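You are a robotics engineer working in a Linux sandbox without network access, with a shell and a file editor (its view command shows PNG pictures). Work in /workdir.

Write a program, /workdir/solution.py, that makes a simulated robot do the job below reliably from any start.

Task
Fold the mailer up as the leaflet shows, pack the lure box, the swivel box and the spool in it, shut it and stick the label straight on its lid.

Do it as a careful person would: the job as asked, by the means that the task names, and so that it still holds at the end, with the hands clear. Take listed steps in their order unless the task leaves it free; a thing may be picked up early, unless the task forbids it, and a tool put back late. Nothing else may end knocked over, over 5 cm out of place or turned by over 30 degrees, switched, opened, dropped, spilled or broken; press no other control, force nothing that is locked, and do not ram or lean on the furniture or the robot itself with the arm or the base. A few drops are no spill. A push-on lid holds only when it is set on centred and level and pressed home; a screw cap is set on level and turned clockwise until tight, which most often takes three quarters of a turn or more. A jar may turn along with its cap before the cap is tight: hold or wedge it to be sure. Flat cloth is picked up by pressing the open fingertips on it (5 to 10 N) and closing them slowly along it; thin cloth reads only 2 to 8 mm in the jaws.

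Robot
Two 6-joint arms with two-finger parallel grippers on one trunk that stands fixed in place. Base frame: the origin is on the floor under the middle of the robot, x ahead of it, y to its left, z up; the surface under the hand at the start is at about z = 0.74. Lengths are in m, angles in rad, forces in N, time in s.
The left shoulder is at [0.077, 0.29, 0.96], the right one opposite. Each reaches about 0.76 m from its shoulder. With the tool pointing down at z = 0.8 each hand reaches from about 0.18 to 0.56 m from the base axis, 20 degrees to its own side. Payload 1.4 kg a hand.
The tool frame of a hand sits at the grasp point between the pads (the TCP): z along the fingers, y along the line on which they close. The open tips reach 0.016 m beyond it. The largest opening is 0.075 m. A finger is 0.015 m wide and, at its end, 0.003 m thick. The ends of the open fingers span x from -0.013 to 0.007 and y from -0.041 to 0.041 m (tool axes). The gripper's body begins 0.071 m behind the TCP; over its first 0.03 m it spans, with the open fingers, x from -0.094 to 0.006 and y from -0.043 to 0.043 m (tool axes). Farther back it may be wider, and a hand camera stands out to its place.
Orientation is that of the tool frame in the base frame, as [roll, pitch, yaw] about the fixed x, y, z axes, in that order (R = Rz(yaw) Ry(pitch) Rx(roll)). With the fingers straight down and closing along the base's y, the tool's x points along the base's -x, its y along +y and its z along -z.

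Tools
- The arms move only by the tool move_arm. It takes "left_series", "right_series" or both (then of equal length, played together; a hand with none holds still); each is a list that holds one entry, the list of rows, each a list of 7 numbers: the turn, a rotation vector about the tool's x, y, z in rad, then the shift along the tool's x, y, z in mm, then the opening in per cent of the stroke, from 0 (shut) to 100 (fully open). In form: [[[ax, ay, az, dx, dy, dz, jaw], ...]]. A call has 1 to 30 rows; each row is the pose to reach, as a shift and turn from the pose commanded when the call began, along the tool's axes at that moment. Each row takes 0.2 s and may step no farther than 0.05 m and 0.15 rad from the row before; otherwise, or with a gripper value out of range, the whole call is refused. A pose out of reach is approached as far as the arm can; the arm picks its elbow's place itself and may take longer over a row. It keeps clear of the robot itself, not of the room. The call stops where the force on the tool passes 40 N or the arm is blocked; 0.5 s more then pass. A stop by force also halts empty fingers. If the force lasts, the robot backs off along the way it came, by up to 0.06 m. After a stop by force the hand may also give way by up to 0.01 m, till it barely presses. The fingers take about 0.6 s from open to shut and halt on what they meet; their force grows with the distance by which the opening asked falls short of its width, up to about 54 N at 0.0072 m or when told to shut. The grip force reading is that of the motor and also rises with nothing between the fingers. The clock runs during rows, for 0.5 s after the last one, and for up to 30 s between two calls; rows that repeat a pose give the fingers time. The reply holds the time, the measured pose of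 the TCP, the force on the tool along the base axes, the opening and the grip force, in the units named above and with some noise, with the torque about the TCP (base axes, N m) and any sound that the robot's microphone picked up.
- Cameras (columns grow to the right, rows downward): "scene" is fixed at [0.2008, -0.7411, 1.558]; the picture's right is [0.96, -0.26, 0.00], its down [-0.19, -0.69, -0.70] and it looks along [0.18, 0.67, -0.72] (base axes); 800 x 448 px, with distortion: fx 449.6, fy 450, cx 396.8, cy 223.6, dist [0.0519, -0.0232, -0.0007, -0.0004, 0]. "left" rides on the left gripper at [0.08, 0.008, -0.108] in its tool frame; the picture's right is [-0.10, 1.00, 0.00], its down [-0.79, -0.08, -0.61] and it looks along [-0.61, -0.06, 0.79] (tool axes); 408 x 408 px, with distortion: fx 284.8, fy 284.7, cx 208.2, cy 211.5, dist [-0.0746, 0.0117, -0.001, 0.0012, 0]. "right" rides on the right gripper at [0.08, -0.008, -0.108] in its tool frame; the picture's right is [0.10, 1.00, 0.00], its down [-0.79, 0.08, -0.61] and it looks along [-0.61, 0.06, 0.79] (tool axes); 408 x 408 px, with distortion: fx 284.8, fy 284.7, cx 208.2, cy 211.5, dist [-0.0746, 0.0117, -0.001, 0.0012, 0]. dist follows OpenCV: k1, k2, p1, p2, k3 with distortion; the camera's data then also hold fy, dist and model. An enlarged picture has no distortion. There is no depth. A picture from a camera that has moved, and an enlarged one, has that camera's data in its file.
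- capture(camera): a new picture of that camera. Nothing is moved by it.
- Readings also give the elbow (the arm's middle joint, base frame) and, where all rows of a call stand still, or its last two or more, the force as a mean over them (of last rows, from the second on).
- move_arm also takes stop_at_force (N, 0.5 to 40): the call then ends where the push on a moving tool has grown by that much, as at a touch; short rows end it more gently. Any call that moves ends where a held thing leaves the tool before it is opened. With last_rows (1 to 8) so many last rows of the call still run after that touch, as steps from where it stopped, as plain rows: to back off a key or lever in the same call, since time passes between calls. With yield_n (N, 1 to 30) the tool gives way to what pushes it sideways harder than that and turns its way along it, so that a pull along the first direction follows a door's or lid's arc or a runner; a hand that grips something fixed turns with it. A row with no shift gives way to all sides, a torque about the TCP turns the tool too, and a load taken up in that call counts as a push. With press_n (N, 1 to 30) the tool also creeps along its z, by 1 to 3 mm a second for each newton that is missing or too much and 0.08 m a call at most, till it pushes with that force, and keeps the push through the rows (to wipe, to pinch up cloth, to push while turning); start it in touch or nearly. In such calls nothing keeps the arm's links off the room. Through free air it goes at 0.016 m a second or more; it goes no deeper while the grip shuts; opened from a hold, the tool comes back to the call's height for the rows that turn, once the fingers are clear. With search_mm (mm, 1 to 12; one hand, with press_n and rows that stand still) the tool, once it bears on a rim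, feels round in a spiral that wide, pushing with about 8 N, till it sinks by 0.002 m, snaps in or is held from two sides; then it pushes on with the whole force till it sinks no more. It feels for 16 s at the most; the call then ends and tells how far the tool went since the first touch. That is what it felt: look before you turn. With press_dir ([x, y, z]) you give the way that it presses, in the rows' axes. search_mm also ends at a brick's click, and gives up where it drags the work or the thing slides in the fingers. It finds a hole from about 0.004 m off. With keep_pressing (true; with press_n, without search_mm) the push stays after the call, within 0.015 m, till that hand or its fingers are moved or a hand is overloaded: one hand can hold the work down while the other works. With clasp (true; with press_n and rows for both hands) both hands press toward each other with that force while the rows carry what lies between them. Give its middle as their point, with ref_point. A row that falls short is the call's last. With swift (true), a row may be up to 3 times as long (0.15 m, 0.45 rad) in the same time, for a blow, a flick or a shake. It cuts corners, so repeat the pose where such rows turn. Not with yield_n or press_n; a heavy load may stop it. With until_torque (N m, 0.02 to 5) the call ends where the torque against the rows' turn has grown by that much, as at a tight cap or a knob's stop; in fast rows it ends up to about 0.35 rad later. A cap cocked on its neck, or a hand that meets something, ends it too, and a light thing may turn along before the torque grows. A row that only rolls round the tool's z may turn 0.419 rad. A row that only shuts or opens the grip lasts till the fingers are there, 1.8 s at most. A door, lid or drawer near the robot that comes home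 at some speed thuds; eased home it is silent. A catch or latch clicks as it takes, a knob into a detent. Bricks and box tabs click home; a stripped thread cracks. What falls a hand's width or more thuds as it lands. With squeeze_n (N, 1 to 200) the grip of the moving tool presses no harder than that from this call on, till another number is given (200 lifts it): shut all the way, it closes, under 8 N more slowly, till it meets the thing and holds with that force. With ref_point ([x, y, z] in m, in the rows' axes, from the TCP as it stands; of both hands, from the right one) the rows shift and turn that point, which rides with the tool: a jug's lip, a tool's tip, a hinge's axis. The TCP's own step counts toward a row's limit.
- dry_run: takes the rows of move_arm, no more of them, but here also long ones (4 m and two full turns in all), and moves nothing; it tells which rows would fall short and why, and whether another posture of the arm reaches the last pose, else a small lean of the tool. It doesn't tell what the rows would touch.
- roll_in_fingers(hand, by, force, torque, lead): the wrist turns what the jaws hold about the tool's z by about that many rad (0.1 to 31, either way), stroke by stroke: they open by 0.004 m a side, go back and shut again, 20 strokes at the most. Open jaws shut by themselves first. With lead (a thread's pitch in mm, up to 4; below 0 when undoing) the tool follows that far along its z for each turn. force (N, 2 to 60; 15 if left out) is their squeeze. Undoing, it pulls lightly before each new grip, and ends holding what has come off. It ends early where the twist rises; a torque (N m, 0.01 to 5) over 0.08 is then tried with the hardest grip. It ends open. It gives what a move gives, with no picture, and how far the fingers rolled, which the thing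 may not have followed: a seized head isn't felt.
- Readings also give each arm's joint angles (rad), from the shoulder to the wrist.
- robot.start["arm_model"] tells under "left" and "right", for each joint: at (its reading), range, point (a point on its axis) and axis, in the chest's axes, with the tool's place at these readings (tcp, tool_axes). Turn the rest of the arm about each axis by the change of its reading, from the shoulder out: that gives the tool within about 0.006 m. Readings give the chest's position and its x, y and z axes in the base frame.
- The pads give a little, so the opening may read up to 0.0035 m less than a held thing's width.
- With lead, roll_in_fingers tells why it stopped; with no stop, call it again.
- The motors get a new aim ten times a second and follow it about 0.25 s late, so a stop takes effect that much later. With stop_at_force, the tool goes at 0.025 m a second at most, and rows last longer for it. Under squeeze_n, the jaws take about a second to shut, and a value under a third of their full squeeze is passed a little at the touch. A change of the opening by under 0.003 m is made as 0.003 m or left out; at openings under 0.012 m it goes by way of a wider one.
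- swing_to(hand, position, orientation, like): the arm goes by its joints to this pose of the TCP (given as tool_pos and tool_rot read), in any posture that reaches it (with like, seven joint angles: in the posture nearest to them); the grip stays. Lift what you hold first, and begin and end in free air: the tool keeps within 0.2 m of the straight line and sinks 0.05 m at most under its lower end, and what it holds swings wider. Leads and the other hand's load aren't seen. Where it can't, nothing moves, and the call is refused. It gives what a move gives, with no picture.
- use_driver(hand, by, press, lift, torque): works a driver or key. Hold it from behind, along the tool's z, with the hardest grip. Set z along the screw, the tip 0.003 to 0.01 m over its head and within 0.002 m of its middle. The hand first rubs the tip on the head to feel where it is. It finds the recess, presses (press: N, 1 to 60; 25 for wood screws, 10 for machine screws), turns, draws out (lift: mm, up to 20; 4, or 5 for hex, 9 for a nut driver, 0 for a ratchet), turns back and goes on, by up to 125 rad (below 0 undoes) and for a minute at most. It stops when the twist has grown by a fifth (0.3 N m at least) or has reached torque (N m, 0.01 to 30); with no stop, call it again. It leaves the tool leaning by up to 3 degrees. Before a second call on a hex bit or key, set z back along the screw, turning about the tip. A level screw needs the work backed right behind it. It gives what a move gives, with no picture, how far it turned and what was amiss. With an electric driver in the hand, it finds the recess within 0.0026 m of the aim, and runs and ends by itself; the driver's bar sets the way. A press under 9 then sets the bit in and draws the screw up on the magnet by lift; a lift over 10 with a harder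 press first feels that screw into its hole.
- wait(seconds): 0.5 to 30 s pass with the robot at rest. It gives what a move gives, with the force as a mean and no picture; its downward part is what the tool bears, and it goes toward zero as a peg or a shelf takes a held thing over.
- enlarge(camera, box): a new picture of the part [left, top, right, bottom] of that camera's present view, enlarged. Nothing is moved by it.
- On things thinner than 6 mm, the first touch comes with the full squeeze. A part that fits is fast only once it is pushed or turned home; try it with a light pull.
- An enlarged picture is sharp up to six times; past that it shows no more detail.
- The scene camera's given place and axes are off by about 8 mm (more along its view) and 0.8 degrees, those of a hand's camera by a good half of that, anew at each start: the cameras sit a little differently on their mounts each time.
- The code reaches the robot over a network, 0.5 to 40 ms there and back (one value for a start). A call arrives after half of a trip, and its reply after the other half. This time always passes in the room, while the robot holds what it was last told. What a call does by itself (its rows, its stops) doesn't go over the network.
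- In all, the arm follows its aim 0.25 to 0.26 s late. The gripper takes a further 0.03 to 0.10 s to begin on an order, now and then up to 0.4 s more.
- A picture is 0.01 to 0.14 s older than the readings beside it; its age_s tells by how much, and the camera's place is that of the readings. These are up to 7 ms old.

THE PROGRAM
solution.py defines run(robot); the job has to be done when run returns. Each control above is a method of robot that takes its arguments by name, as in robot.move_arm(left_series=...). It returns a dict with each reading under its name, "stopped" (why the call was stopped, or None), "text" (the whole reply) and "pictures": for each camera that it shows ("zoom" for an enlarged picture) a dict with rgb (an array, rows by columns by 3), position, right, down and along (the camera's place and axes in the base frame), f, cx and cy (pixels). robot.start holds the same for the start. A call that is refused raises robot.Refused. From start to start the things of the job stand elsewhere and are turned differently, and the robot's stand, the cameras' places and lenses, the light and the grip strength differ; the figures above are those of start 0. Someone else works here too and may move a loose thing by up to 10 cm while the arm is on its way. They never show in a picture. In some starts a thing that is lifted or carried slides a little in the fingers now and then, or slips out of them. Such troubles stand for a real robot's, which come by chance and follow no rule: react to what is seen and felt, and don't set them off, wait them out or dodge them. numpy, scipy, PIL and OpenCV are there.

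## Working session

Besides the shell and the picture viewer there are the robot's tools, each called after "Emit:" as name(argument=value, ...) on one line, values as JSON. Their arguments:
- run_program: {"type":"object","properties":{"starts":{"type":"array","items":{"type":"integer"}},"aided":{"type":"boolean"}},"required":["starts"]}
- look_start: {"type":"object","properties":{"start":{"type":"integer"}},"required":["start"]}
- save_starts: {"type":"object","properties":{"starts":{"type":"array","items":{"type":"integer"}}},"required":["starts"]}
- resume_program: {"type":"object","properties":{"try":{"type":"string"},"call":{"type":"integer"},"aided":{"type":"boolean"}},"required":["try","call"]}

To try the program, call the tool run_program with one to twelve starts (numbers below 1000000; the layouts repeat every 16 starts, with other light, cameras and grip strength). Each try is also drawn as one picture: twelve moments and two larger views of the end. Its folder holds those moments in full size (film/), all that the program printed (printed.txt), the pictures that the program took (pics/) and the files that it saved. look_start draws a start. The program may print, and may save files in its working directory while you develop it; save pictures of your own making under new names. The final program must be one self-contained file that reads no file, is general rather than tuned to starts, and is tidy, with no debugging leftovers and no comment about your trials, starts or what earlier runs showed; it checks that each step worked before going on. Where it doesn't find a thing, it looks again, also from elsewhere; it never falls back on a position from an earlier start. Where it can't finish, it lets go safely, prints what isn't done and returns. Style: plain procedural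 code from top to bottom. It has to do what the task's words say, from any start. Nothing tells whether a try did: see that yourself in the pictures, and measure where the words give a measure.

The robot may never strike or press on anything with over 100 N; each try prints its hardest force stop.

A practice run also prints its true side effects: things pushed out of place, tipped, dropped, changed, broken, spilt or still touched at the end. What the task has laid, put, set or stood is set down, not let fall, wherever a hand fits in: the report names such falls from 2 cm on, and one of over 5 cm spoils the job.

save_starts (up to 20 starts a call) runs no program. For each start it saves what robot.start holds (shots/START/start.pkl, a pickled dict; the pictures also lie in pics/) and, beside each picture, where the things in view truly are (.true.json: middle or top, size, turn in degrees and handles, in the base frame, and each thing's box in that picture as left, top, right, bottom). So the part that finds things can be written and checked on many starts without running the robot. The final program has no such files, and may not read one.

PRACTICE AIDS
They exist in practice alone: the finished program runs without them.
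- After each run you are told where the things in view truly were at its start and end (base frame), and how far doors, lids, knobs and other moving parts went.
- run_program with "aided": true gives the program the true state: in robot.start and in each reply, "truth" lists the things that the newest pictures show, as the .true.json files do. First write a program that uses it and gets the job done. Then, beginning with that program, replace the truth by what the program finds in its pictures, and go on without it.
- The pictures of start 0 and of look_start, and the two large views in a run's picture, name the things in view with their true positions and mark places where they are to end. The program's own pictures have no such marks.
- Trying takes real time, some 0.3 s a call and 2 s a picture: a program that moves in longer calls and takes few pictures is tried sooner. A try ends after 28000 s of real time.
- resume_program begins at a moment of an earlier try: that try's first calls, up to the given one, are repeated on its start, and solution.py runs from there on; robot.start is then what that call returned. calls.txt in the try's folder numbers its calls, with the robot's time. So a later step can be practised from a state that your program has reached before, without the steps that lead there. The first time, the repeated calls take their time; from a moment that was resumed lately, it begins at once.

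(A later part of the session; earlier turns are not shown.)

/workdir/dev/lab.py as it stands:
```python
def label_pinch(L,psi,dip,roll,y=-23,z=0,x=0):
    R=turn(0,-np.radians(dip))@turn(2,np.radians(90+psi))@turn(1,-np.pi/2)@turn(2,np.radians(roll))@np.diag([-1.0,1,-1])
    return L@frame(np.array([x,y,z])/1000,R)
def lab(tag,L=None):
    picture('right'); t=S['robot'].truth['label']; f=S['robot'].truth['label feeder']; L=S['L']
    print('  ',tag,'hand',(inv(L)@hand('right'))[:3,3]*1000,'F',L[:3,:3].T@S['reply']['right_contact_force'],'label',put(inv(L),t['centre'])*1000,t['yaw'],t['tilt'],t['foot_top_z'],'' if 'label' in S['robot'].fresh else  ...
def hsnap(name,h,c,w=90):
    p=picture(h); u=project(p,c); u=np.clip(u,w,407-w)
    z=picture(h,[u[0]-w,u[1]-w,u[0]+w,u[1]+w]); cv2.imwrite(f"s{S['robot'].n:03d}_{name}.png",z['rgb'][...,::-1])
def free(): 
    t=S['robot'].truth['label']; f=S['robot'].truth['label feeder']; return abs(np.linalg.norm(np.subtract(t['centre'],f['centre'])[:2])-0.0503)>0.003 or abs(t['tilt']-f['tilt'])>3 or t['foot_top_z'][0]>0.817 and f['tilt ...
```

```bash
cd /workdir && wc -l src/* dev/dbg.py dev/lab.py dev/chk.py && cat src/10_arm.py src/20_cam.py
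```

```text
  271 src/10_arm.py
   92 src/20_cam.py
  142 src/30_blank.py
   21 src/40_model.py
  112 src/50_moves.py
  187 src/60_fold.py
   76 src/70_shut.py
   84 dev/dbg.py
   11 dev/lab.py
   96 dev/chk.py
 1092 total
import numpy as np
import cv2
from scipy.optimize import least_squares
from scipy.spatial.transform import Rotation as Rot

TABLE = 0.74
HANDS = ('left', 'right')
SIDE = {'left': 1, 'right': -1}
OTHER = {'left': 'right', 'right': 'left'}
UP = np.array([0, 0, 1.0])

S = {}      # what the program knows so far: readings, calibration, places


class Failed(Exception):
    """A step did not work and cannot be put right."""


# ---------------------------------------------------------------- poses

def unit(v):
    return np.asarray(v, float) / np.linalg.norm(v)


def turn(axis, angle):
    """Rotation matrix about x, y or z (0, 1, 2); angle in rad."""
    c, s = np.cos(angle), np.sin(angle)
    i, j = (axis + 1) % 3, (axis + 2) % 3
    R = np.eye(3)
    R[i, i], R[i, j], R[j, i], R[j, j] = c, -s, s, c
    return R


def frame(p=(0, 0, 0), R=np.eye(3)):
    T = np.eye(4)
    T[:3, :3], T[:3, 3] = R, p
    return T


def small(v):
    """The pose of a rotation vector followed by a shift."""
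    return frame(v[3:6], cv2.Rodrigues(np.array(v[:3], float))[0])


def flat(x, y, yaw, z=TABLE):
    return frame([x, y, z], turn(2, yaw))


def inv(T):
    return frame(-T[:3, :3].T @ T[:3, 3], T[:3, :3].T)


def put(T, X):
    return np.asarray(X) @ T[:3, :3].T + T[:3, 3]


def shifted(T, d):
    return frame(T[:3, 3] + d, T[:3, :3])


def rotvec(R):
    return Rot.from_matrix(R[:3, :3]).as_rotvec()


def yaw_of(T):
    return np.arctan2(T[1, 0], T[0, 0])


def wrap(a, period=2 * np.pi):
    return (a + period / 2) % period - period / 2


# ---------------------------------------------------------------- arms
# A hand's pose is that of its fingertips' middle, with the tool's axes.

TO_TIP = frame([0, 0, 0.016])
WRIST_TO_TIP = np.array([0.044, 0, 0.1823])
TOOL_AT_ZERO = np.array([[0, 0, 1.0], [0, 1, 0], [-1, 0, 0]])
LIMITS = np.array([[-2.5, 2.5], [-1.536, 2.059], [0.45, 3.054], [-1.536, 1.536], [0.035, 3.107], [-2.059, 2.059]])
PLAY = np.radians(0.1)
STIFFNESS = np.array([80, 80, 80, 12, 12, 12.0])     # N m per rad
# The corners of the open gripper and of its camera.
HULL = np.array([[x, s * y, z] for s in (-1, 1) for x, y, z in [
    (0.006, 0.041, 0), (-0.006, 0.041, 0), (0.008, 0.06, -0.086), (-0.097, 0.06, -0.076),
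    (-0.1, 0.045, -0.126), (0.1, 0.025, -0.116), (0.1, 0.025, -0.146)]])


def forward(h, q):
    s = SIDE[h]
    R = turn(2, -s * q[0])
    p = np.array([0.06, 0.3 * s, 0.96]) + R @ [0.02, 0, 0]
    for angle, link in ((q[1], [0, 0, 0.264]), (q[2] - np.pi / 2, [0.245, 0, 0.06]), (q[3], [0.074, 0, 0])):
        R = R @ turn(1, angle)
        p = p + R @ link
    R = R @ turn(2, s * (q[4] - np.pi / 2)) @ turn(0, -s * q[5]) @ TOOL_AT_ZERO
    return frame(p + R @ WRIST_TO_TIP, R)


def joints_for(h, T):
    """The joint angles for a pose; beyond its reach the elbow comes out stretched."""
    s = SIDE[h]
    w = T[:3, 3] - T[:3, :3] @ WRIST_TO_TIP - [0.06, 0.3 * s, 0.96]
    swing = np.arctan2(w[1], w[0])
    M = turn(2, -swing) @ T[:3, :3] @ TOOL_AT_ZERO.T
    pitch = wrap(np.arctan2(-M[2, 0], M[0, 0]) - np.pi / 2) + np.pi / 2
    x, z = np.hypot(w[0], w[1]) - 0.02 - 0.074 * np.cos(pitch), w[2] + 0.074 * np.sin(pitch)
    upper, fore = 0.264, np.hypot(0.245, 0.06)
    bend = np.arccos(np.clip((x * x + z * z - upper ** 2 - fore ** 2) / (2 * upper * fore), -1, 1))
    shoulder = np.arctan2(x, z) - np.arctan2(fore * np.sin(bend), upper + fore * np.cos(bend))
    elbow = bend + np.arctan2(0.06, 0.245)
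    return np.array([-s * swing, shoulder, elbow, pitch - shoulder - elbow + np.pi / 2,
                     np.pi / 2 + s * np.arcsin(np.clip(M[1, 0], -1, 1)), -s * np.arctan2(-M[1, 2], M[1, 1])])


def room(h, T):
    """How far (rad) the tightest joint is from its end at this pose."""
    q = joints_for(h, T) - S['offset'][h]
    return min((q - LIMITS[:, 0]).min(), (LIMITS[:, 1] - q).min())


def read_pose(h):
    r = S['reply']
    return frame(r[h + '_tool_pos'], Rot.from_euler('xyz', r[h + '_tool_rot']).as_matrix()) @ TO_TIP


def hand(h):
    """Where the hand truly is, by its calibrated readings."""
    return forward(h, joints_for(h, read_pose(h)) + S['offset'][h] - PLAY * S['way'][h])


def note(reply):
    for h in HANDS:
        moved = np.delete(np.array(reply[h + '_joint angles']) - S['reply'][h + '_joint angles'], 2)
        S['way'][h] = np.clip(S['way'][h] + moved / 0.004, -1, 1)
    S['reply'] = reply


def trailing(q, sense):
    """How far the joints' friction holds them behind their orders when they turn in these senses."""
    pitch = q[1] + q[2] + q[3] - np.pi / 2
    load = 8.85 * np.sin(q[1]) + 4.82 + 0.87 * np.cos(pitch)
    friction = [0.41, 0.38 + 0.1 * load, 0.89, 0.63 + 0.66 * abs(np.cos(pitch) * np.sin(q[4])),
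                0.72 + 0.455 * abs(np.sin(pitch) * np.cos(q[4])), 0.65]
    return np.radians(sense * friction - [0, 0.02 * load, 0.12, 0.08, 0.06, 0])


def sag(h, q, force):
    """How far the joints give when the fingertips push with this force."""
    tip = forward(h, q)[:3, 3]
    return np.array([(forward(h, q + 1e-4 * e)[:3, 3] - tip) @ force for e in np.eye(6)]) / 1e-4 / STIFFNESS


def orders_for(h, poses, push):
    """The joint orders that take the hand through the poses. The push is one to end with, or one for each pose."""
    if push.ndim == 1:
        push = np.linspace(S['push'][h], push, len(poses) + 1)[1:]
    orders, last, give = [], joints_for(h, S['aim'][h]), sag(h, joints_for(h, S['aim'][h]), S['push'][h])
    for k, T in enumerate(poses):
        q, force = joints_for(h, T), push[min(k, len(push) - 1)]
        before, give = give, sag(h, q, force) if force.any() else np.zeros(6)
        S['sense'][h] = np.clip(S['sense'][h] + (q - last + give - before) / 0.002, -1, 1)
        orders.append(q - S['offset'][h] + trailing(q, S['sense'][h]) + give + S['trim'][h])
        last = q
    S['aim'][h], S['push'][h] = poses[-1], push[-1]
    return orders


def rows_needed(h, a, b):
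    poses = [forward(h, a + (b - a) * k / 4) @ inv(TO_TIP) for k in range(5)]
    steps = [inv(A) @ B for A, B in zip(poses, poses[1:])]
    return int(4 * max(max(np.linalg.norm(D[:3, 3]) / 0.04, np.linalg.norm(rotvec(D)) / 0.135) for D in steps)) + 1


def play(paths, jaw=None, push=None, **options):
    """Run the hands through their lists of poses, a pose a row. False if that was cut short.
    A hand's opening (per cent) and push are one for all poses or one for each."""
    count = max(len(p) for p in paths.values())
    jaws = {h: (np.ravel((jaw or {}).get(h, S['jaw'][h])).tolist()) for h in paths}
    S['jaw'].update({h: j[-1] for h, j in jaws.items()})
    orders = {h: [S['order'][h]] + orders_for(h, (list(p) + [p[-1]] * count)[:count],
                                              np.array((push or {}).get(h, S['push'][h]), float))
              for h, p in paths.items()}
    rows = []
    for k in range(count):
        n = max(rows_needed(h, *q[k:k + 2]) for h, q in orders.items())
        rows += [{h: (q[k] + (q[k + 1] - q[k]) * i / n, jaws[h][min(k, len(jaws[h]) - 1)]) for h, q in orders.items()}
                 for i in range(1, n + 1)]
    for first in range(0, len(rows), 30):
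        series = {}
        for h in paths:
            start = TO_TIP @ inv(forward(h, S['order'][h]))
            steps = [(start @ forward(h, row[h][0]) @ inv(TO_TIP), row[h][1]) for row in rows[first:first + 30]]
            series[h + '_series'] = [[[*map(float, rotvec(D)), *map(float, 1000 * D[:3, 3]), float(opening)]
                                      for D, opening in steps]]
            S['order'][h] = rows[first:first + 30][-1][h][0]
        note(S['robot'].move_arm(**series, **options))
        if S['reply']['stopped'] or 'out of reach' in S['reply']['text']:
            for h in paths:
                sync(h)
            return False
    return True


def sync(h):
    """Make the hand's order, and our record of it, the place where it is."""
    T = read_pose(h) @ inv(TO_TIP)
    try:
        note(S['robot'].swing_to(hand=h, position=T[:3, 3].tolist(),
                                 orientation=Rot.from_matrix(T[:3, :3]).as_euler('xyz').tolist()))
    except S['robot'].Refused:
        pass
    S['order'][h], S['aim'][h] = joints_for(h, T @ TO_TIP), hand(h)
    S['sense'][h], S['trim'][h], S['push'][h] = np.zeros(6), np.zeros(6), np.zeros(3)


def line(A, B, step=0.02, swing=0.09):
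    """Poses on the straight way from A (left out) to B."""
    v, d = rotvec(inv(A) @ B), B[:3, 3] - A[:3, 3]
    n = int(max(1, np.ceil(np.linalg.norm(d) / step), np.ceil(np.linalg.norm(v) / swing)))
    return [frame(A[:3, 3] + d * k / n, A[:3, :3] @ cv2.Rodrigues(v * k / n)[0]) for k in range(1, n + 1)]


def lines(A, stops, step=0.02, swing=0.09):
    return [T for a, b in zip([A] + list(stops), stops) for T in line(a, b, step, swing)]


def arc(h, A, B):
    """Poses on the way from A (left out) to B along which the joints turn evenly."""
    a, b = joints_for(h, A), joints_for(h, B)
    coarse = [forward(h, a + (b - a) * k / 8) for k in range(9)]
    n = 8 * max(max(np.linalg.norm(P[:3, 3] - Q[:3, 3]) / 0.024, np.linalg.norm(rotvec(inv(P) @ Q)) / 0.11)
                for P, Q in zip(coarse, coarse[1:]))
    n = int(max(n, np.abs(b - a).max() / 0.11)) + 1
    return [forward(h, a + (b - a) * k / n) for k in range(1, n + 1)]


def move(h, *stops, step=0.02, jaw=None, push=None, rest=0, **options):
    """Move one hand in straight lines through the stops."""
    path = lines(S['aim'][h], stops, step)
    return play({h: path + path[-1:] * rest}, None if jaw is None else {h: jaw},
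                None if push is None else {h: push}, **options)


def grip(h, jaw, **options):
    """Set the opening (per cent) and return the width that is reached."""
    play({h: [S['aim'][h]] * 5}, {h: jaw}, **options)
    return S['reply'][h + '_grip_width']


def begin(robot):
    S.update(robot=robot, reply=robot.start)
    for key in ('offset', 'way', 'sense', 'trim'):
        S[key] = {h: np.zeros(6) for h in HANDS}
    S['push'] = {h: np.zeros(3) for h in HANDS}
    S['aim'] = {h: read_pose(h) for h in HANDS}
    S['order'] = {h: joints_for(h, read_pose(h)) for h in HANDS}
    S['jaw'] = {h: 100 for h in HANDS}
    S['mount'] = {h: MOUNT[h] for h in HANDS}
    S['scene'] = np.eye(4)


def pointing(p, heading, lean, roll=0):
    """A hand at p, leaning its fingers by `lean` degrees from straight down toward `heading`.
    At roll 0 the fingers' straight edges and the camera are on the side it leans away from."""
    heading, lean, roll = np.radians([heading, lean, roll])
    return frame(p, turn(2, heading) @ turn(1, -lean) @ turn(2, roll) @ np.diag([-1.0, 1, -1]))


def parked(h):
    return pointing([0.27, 0.44 * SIDE[h], 0.93], 34 * SIDE[h], 0)


# ---------------------------------------------------------------- cameras

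def nominal_mount(s):
    along = unit([-0.6086, -0.0602 * s, 0.7912])
    right = unit(np.cross([-0.7875, -0.0775 * s, -0.6114], along))
    return frame([0.08, 0.0078 * s, -0.1238], np.c_[right, np.cross(along, right), along])


MOUNT = {h: nominal_mount(SIDE[h]) for h in HANDS}
TIP_MARKS = np.array([[0.0064, -0.039, -0.0032], [0.0064, 0.039, -0.0032]])     # open fingertips, as pictured


def place_camera(pic):
    """Give the picture its camera's calibrated pose."""
    h = pic['camera']
    if h == 'scene':
        pic['T'] = pic['given'] @ S['scene']
    else:
        pic['hand'] = forward(h, pic['q'] + S['offset'][h])
        pic['T'] = pic['hand'] @ S['mount'][h]
    return pic


def picture(camera, box=None):
    if box is None:
        pic = S['robot'].capture(camera=camera)['pictures'][camera]
    else:
        pic = S['robot'].enlarge(camera=camera, box=[int(b) for b in box])['pictures']['zoom']
    axes = Rot.from_matrix(np.c_[pic['right'], pic['down'], pic['along']]).as_matrix()
    pic = dict(pic, camera=camera, given=frame(pic['position'], axes))
    if camera != 'scene':
        pic['q'] = joints_for(camera, pic['given'] @ inv(MOUNT[camera])) - PLAY * S['way'][camera]
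    return place_camera(pic)


def project(pic, X, T=None):
    T = pic['T'] if T is None else T
    d = (np.asarray(X) - T[:3, 3]) @ T[:3, :3]
    depth = np.maximum(d[..., 2], 1e-3)
    x, y = d[..., 0] / depth, d[..., 1] / depth
    if 'dist' in pic:
        k1, k2, p1, p2 = pic['dist'][:4]
        r2 = np.minimum(x * x + y * y, 1.5)
        f = 1 + k1 * r2 + k2 * r2 * r2
        x, y = x * f + 2 * p1 * x * y + p2 * (r2 + 2 * x * x), y * f + p1 * (r2 + 2 * y * y) + 2 * p2 * x * y
    return np.stack([pic['cx'] + pic['f'] * x, pic['cy'] + pic.get('fy', pic['f']) * y], -1)


def in_view(pic, uv, border=3):
    rows, cols = pic['rgb'].shape[:2]
    return (uv.min(-1) > border) & (uv[..., 0] < cols - 1 - border) & (uv[..., 1] < rows - 1 - border)


def sample(image, uv):
    uv = np.clip(uv, -9, 9999).astype(np.float32)
    if uv.ndim == 2:
        return sample(image, uv[None])[0]
    return cv2.remap(image, uv[..., 0], uv[..., 1], cv2.INTER_LINEAR, borderMode=cv2.BORDER_REPLICATE)


def find_steps(image, uv, normal, reach):
    """Along each normal, where the image drops most: the places and the drops."""
    s = np.arange(-reach - 1, reach + 1.1, 0.5)
    profile = sample(image, uv[:, None] + s[None, :, None] * normal[:, None])
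    drop = profile[:, :-2] - profile[:, 2:]
    i, k = np.arange(len(uv)), drop[:, 1:-1].argmax(1) + 1
    a, b, c = drop[i, k - 1], drop[i, k], drop[i, k + 1]
    d = s[k + 1] + np.clip(0.25 * (a - c) / np.minimum(a - 2 * b + c, -1e-3), -0.5, 0.5)
    return uv + d[:, None] * normal, np.where((b >= a) & (b >= c), b, 0)


def normals(pic, X, along, outward, T=None):
    """Pixels of edge points and the unit normals there, pointing outward."""
    uv = project(pic, X, T)
    t = project(pic, X + 0.001 * along, T) - uv
    n = np.c_[t[:, 1], -t[:, 0]] / (np.linalg.norm(t, axis=1)[:, None] + 1e-9)
    return uv, n * np.where(np.sum(n * (project(pic, X + 0.001 * outward, T) - uv), 1) < 0, -1, 1)[:, None]


def edge_points(polygon, step, trim=0.002):
    """Points along an anticlockwise polygon at z = 0, with the edges' directions and outward normals."""
    P, D = [], []
    for a, b in zip(polygon, np.roll(polygon, -1, 0)):
        length = np.linalg.norm(b - a)
        if length > 2 * trim + 0.001:
            n = max(1, int((length - 2 * trim) / step))
            P += [a + (b - a) * (trim + (k + 0.5) / n * (length - 2 * trim)) / length for k in range(n)]
            D += [(b - a) / length] * n
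    P, D = np.pad(P, ((0, 0), (0, 1))), np.pad(D, ((0, 0), (0, 1)))
    return P, D, np.cross(D, UP)
```

```bash
cd /workdir && cat src/30_blank.py src/40_model.py src/50_moves.py
```

```text
# ---------------------------------------------------------------- the flat blank, and calibration on it
# The mailer's frame: origin on the table under the middle of its floor, x to its right, y toward its lid.

CARD = 0.003
HALF_OUTLINE = [
    (0, -109.6), (5.5, -111), (9.6, -115), (11.1, -120.5), (90.3, -120.5), (90.3, -118.7), (108.6, -117.3),
    (133.2, -102.5), (133.2, -55), (129.3, -51), (100, -49), (166.9, -49), (166.9, -44.7), (244.2, -41.7),
    (244.2, -10.5), (247, -8), (247, 8), (244.2, 10.5), (244.2, 41.7), (166.9, 44.7), (166.9, 49), (100, 49),
    (129.3, 51), (133.2, 55), (133.2, 102.5), (108.6, 117.3), (90.3, 118.7), (92.1, 124.6), (102.9, 127.8),
    (113.9, 133.3), (123.4, 139.9), (138.2, 153.7), (146, 163), (146, 183.5), (82.6, 206.3), (82.6, 213.3),
    (77.4, 213.3), (77.4, 258.5), (76.2, 265.3), (72, 272.7), (64, 278.4), (55.7, 280)]
OUTLINE = np.array(HALF_OUTLINE + [(-x, y) for x, y in HALF_OUTLINE[:0:-1]]) / 1000


def blank_edges():
    P, D, N = edge_points(OUTLINE, 0.006)
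    slit = (np.abs(P[:, 0]) < 0.137) & (np.abs(np.abs(P[:, 1]) - 0.05) < 0.004) | (
        np.abs(P[:, 0]) < 0.1) & (np.abs(P[:, 1] - 0.122) < 0.006)
    return P[~slit] + [0, 0, CARD], D[~slit], N[~slit]


BLANK_EDGES = blank_edges()


def tan_of(pic):
    """An image that is high on card and low on the grey table."""
    rgb = pic['rgb'].astype(np.float32)
    return cv2.GaussianBlur(rgb[..., 0] - rgb[..., 2], (0, 0), 0.7)


def fit_blank(pic, M, reaches=(24, 16, 10, 5, 3)):
    """Fit the outline of the blank, guessed at M, in one picture, with the camera free to move.
    Returns the blank's pose as that camera's given pose sees it, and the matched edge points."""
    P, D, N = BLANK_EDGES
    tan, grey = tan_of(pic), pic['rgb'].astype(np.float32).mean(2)
    C = inv(M) @ pic['T']
    for reach in reaches:
        uv, n = normals(pic, P, D, N, C)
        e, drop = find_steps(tan, uv, n, reach)
        ok = in_view(pic, e) & (drop > 5) & (sample(grey, e + 5 * n) > 0.4 * sample(grey, e - 4 * n))
        if ok.sum() < 50:
            return None
        fit = least_squares(lambda v: np.r_[np.sum((project(pic, P[ok], C @ small(v)) - e[ok]) * n[ok], 1), 20 * v],
                            np.zeros(6), loss='cauchy', f_scale=max(0.4, reach / 8), x_scale=[0.01] * 3 + [0.003] * 3,
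                            max_nfev=12)
        C = C @ small(fit.x)
    good = np.flatnonzero(ok)[np.abs(fit.fun[:-6]) < 0.8]
    if len(good) < max(60, 0.7 * ok.sum()):
        return None
    return dict(pic=pic, C=C, P=P[good], e=e[good], n=n[good])


def view_pose(h, target, heading, lean, roll, distance):
    """The hand's pose at which the target shows just above the fingertips."""
    T = pointing([0, 0, 0], heading, lean, roll)
    C = T @ MOUNT[h]
    return shifted(T, target - put(C, distance * unit([0, -0.1, 1])))


def clear_way(h, path, floor):
    hull = np.vstack([put(T, HULL) for T in path])
    return hull[:, 2].min() > floor and hull[:, 0].max() < 0.62 and min(room(h, T) for T in path) > 0.1


def calibration_views(h, M, count):
    """Views of the blank in arm postures that differ as much as they can."""
    target = put(M, [0, 0.04, 0])
    views = [view_pose(h, target, -SIDE[h] * heading, lean, roll, distance)
             for heading in (-20, 20, 60, 100, 140) for lean in (0, 20, 40) for roll in (-120, -80, -40, 0, 40, 80, 120)
             for distance in (0.29, 0.36)]
    views = [T for T in views if clear_way(h, [T], 0.835) and (T @ MOUNT[h])[2, 2] < -0.6
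             and put(T, HULL)[:, 0].min() > 0.2 and SIDE[h] * T[1, 3] > -0.17]
    Q = np.array([joints_for(h, T) for T in views]) * [2, 1.5, 1.5, 1.5, 1.5, 0.6]
    chosen = [int(np.argmin(np.linalg.norm(Q - Q.mean(0), axis=1)))]
    while len(chosen) < min(count, len(views)):
        chosen.append(int(np.argmax(np.linalg.norm(Q[:, None] - Q[chosen], axis=2).min(1))))
    return [views[i] for i in chosen[:1] + sorted(chosen[1:], key=lambda i: Q[i, 5])]


def find_fingertips(pics):
    """The two open fingertips: what stays dark in all of a hand camera's pictures."""
    still = np.percentile([p['rgb'][..., 0] for p in pics], 80, axis=0).astype(np.float32)
    tips = []
    for left in (90, 248):
        patch = cv2.resize(still[140:220, left:left + 80], None, fx=5, fy=5, interpolation=cv2.INTER_CUBIC)
        dark = (patch < np.percentile(patch, [3, 60]).mean()).astype(np.uint8)
        _, labels, stats, _ = cv2.connectedComponentsWithStats(dark)
        v, u = np.nonzero(labels == 1 + stats[1:, 4].argmax())
        end = v < v.min() + 20
        tips.append([(u[end].mean() - 2) / 5 + left, (v[end].mean() - 2) / 5 + 140])
    return np.array(tips)


def solve_calibration():
    """Joint offsets, camera mounts and the blank's places that best explain all the outline fits."""
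    fits, places = S['fits'], S['places']
    aims = {h: joints_for(h, S['aim'][h]) - S['offset'][h] for h in HANDS}
    spread = np.r_[np.tile([0.04] * 6 + [0.008] * 3 + [0.005] * 3, 2), [0.014] * 3 + [0.008, 0.008, 0.015]]

    def unpack(v):
        for k, h in enumerate(HANDS):
            S['offset'][h], S['mount'][h] = v[12 * k:12 * k + 6], MOUNT[h] @ small(v[12 * k + 6:12 * k + 12])
        S['scene'] = small(v[24:30])
        return [flat(*p) for p in v[30:].reshape(-1, 3)]

    def errors(v):
        blanks, out = unpack(v), [v[:30] / spread]
        for f in fits:
            C = inv(blanks[f['place']]) @ place_camera(f['pic'])['T']
            out.append(0.35 * np.sum((project(f['pic'], f['P'][::3], C) - f['e'][::3]) * f['n'][::3], 1))
        for h, (pic, tips) in S['tips'].items():
            out.append(2 * (project(pic, TIP_MARKS, S['mount'][h]) - tips).ravel())
        return np.concatenate(out)

    fit = least_squares(errors, np.r_[S.get('solved', np.zeros(30)), np.ravel(places)], loss='soft_l1',
                        x_scale=0.01, max_nfev=12)
    S['solved'], S['places'] = fit.x[:30], fit.x[30:].reshape(-1, 3).tolist()
    S['box'] = unpack(fit.x)[-1]
    for h in HANDS:
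        S['aim'][h] = forward(h, aims[h] + S['offset'][h])
    return np.median(np.abs(fit.fun)) / 0.35


def calibrate(M):
    S.update(fits=[], tips={}, places=[[M[0, 3], M[1, 3], yaw_of(M)]])
    for h in HANDS:
        pics = []
        for T in calibration_views(h, M, 8):
            path = arc(h, S['aim'][h], T)
            if clear_way(h, path, 0.825) and play({h: path + [T]}):
                pics.append(picture(h))
                fit = fit_blank(pics[-1], M)
                if fit:
                    S['fits'].append(dict(fit, place=0))
        S['tips'][h] = (pics[0], find_fingertips(pics))
        play({h: arc(h, S['aim'][h], parked(h))})
    fit = fit_blank(picture('scene'), M, (12, 8, 4, 2))
    if fit:
        S['fits'].append(dict(fit, place=0))
    return solve_calibration()



# ---------------------------------------------------------------- the mailer as hinged panels
# Sides are -1 (the mailer's left) and 1. A crease is (parent panel, distance from the origin, outward direction).

CREASES = {'front': ('floor', 0.0475, (0, -1, 0)), 'back': ('floor', 0.0475, (0, 1, 0)),
           'lid': ('back', 0.1205, (0, 1, 0)), 'tuck': ('lid', 0.2124, (0, 1, 0))}
for s in (-1, 1):
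    CREASES.update({('front ear', s): ('front', 0.0898, (s, 0, 0)), ('back ear', s): ('back', 0.0898, (s, 0, 0)),
                    ('outer', s): ('floor', 0.0932, (s, 0, 0)), ('top', s): (('outer', s), 0.1664, (s, 0, 0)),
                    ('inner', s): (('top', s), 0.1731, (s, 0, 0)), ('wing', s): ('lid', 0.082, (s, 0, 0))})


def panel(name, angles):
    """The move that takes a panel from the flat blank to its place at these crease angles (degrees)."""
    if name == 'floor':
        return np.eye(4)
    parent, distance, outward = CREASES[name]
    pivot = distance * np.array(outward) + [0, 0, CARD / 2]
    R = cv2.Rodrigues(np.cross(outward, UP) * np.radians(angles.get(name, 0)))[0]
    return panel(parent, angles) @ frame(pivot - R @ pivot, R)


# ---------------------------------------------------------------- moves in the mailer's frame (mm, degrees, N)
# A move is written for the right hand on the mailer's right side, and mirrored for the left hand.

EX, EY = np.array([1.0, 0, 0]), np.array([0, 1.0, 0])


def mirror(h, v):
    return np.asarray(v, float) * [-SIDE[h], 1, 1]


def at(h, p, heading, lean, roll=0, tilt=0, finger=0):
    """Like pointing(); tilt leans the fingers on to the left of the heading.
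    The point that comes to p lies `finger` mm from the middle, along the line on which they close."""
    s = -SIDE[h]
    heading, lean, tilt, roll = np.radians([90 + s * (heading - 90), lean, s * tilt, s * roll])
    R = turn(2, heading) @ turn(1, -lean) @ turn(0, tilt) @ turn(2, roll) @ np.diag([-1.0, 1, -1])
    return S['box'] @ frame(mirror(h, p) / 1000, R) @ frame([0, -s * finger / 1000, 0])


def on(name, angles, T):
    """A pose on the flat blank, carried along with a panel as that is folded."""
    return S['box'] @ panel(name, angles) @ inv(S['box']) @ T


def along(h, force):
    return mirror(h, force) @ S['box'][:3, :3].T


def miss(h):
    """How far the fingertips are from their aim."""
    return mirror(h, 1000 * (hand(h)[:3, 3] - S['aim'][h][:3, 3]) @ S['box'][:3, :3])


def raised(T, mm):
    return shifted(T, UP * mm / 1000)


def backed(T, mm):
    return T @ frame([0, 0, -mm / 1000])


def ramp(t, *knots):
    """Straight lines through the knots (t, value, value, ...)."""
    knots = np.array(knots, float)
    return np.squeeze([np.interp(t, knots[:, 0], column) for column in knots[:, 1:].T])


def swing(hinge, out, angle, radius, off=0, inward=UP):
    """A point of a flap that lies along `out` when flat: `radius` from its hinge, `off` to its inner side."""
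    c, s = np.cos(np.radians(angle)), np.sin(np.radians(angle))
    return np.asarray(hinge) + (radius * c - off * s) * out + (radius * s + off * c) * inward


def need(done, what='a move was cut short'):
    if not done:
        raise Failed(what)


def go(h, *stops, **options):
    need(move(h, *stops, **options))


def follow(h, poses, forces=None, jaw=None, rest=1, **options):
    need(play({h: list(poses) + [poses[-1]] * rest}, None if jaw is None else {h: jaw},
              None if forces is None else {h: along(h, forces)}, **options))


def travel(h, *stops, jaw=None):
    """Go through free air, from stop to stop."""
    follow(h, [T for A, B in zip((S['aim'][h],) + stops, stops) for T in arc(h, A, B)], jaw=jaw, rest=0)


def aside(h):
    """Out of the other hand's way, above the mailer's flaps."""
    x, y = S['box'][:2, 3]
    return pointing([x - 0.07, y + 0.26 * SIDE[h], 0.9], -12 * SIDE[h], 5)


def hold(h, T, force=18):
    """Come down with shut fingers and keep pressing."""
    go(h, raised(T, 25), raised(T, 6), T, jaw=0)
    go(h, T, push=-force * UP, rest=2)


def let_go(h, mm=30):
    go(h, S['aim'][h], push=np.zeros(3), rest=1)
    go(h, raised(S['aim'][h], mm))


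def stand_aside(h):
    let_go(h, 45)
    travel(h, aside(h))


def peel(h, pose, out, radius, top, lift, bear, jaw):
    """Raise a flat flap: a finger bears on its edge, low down, and carries it up by friction."""
    beyond = shifted(pose(0), along(h, 0.009 * out))
    travel(h, raised(beyond, 45), jaw=jaw)
    go(h, raised(beyond, 8), rest=1)
    go(h, raised(beyond, -3), step=0.003, rest=1)
    felt = (miss(h)[2] - 3) * UP
    go(h, raised(beyond, felt[2]), push=-3 * UP)
    go(h, raised(pose(0), felt[2]), step=0.002, push=along(h, -bear * out - 3 * UP), rest=2)
    felt = along(h, felt + (miss(h) @ out) * out) / 1000
    print('  bears', miss(h), felt*1000)
    angles = np.r_[0, 1, 3, 6, np.arange(10, top + 0.1, 5)]
    follow(h, [shifted(pose(a), felt) for a in angles],
           [swing(0, out, a, -ramp(a, (20, bear), (50, 0.6 * bear)), ramp(a, (0, -3), (1, 0), (14, lift))) for a in angles])
    print('  top', miss(h))
    return miss(h) @ swing(0, out, top, -1) < 10.5
```

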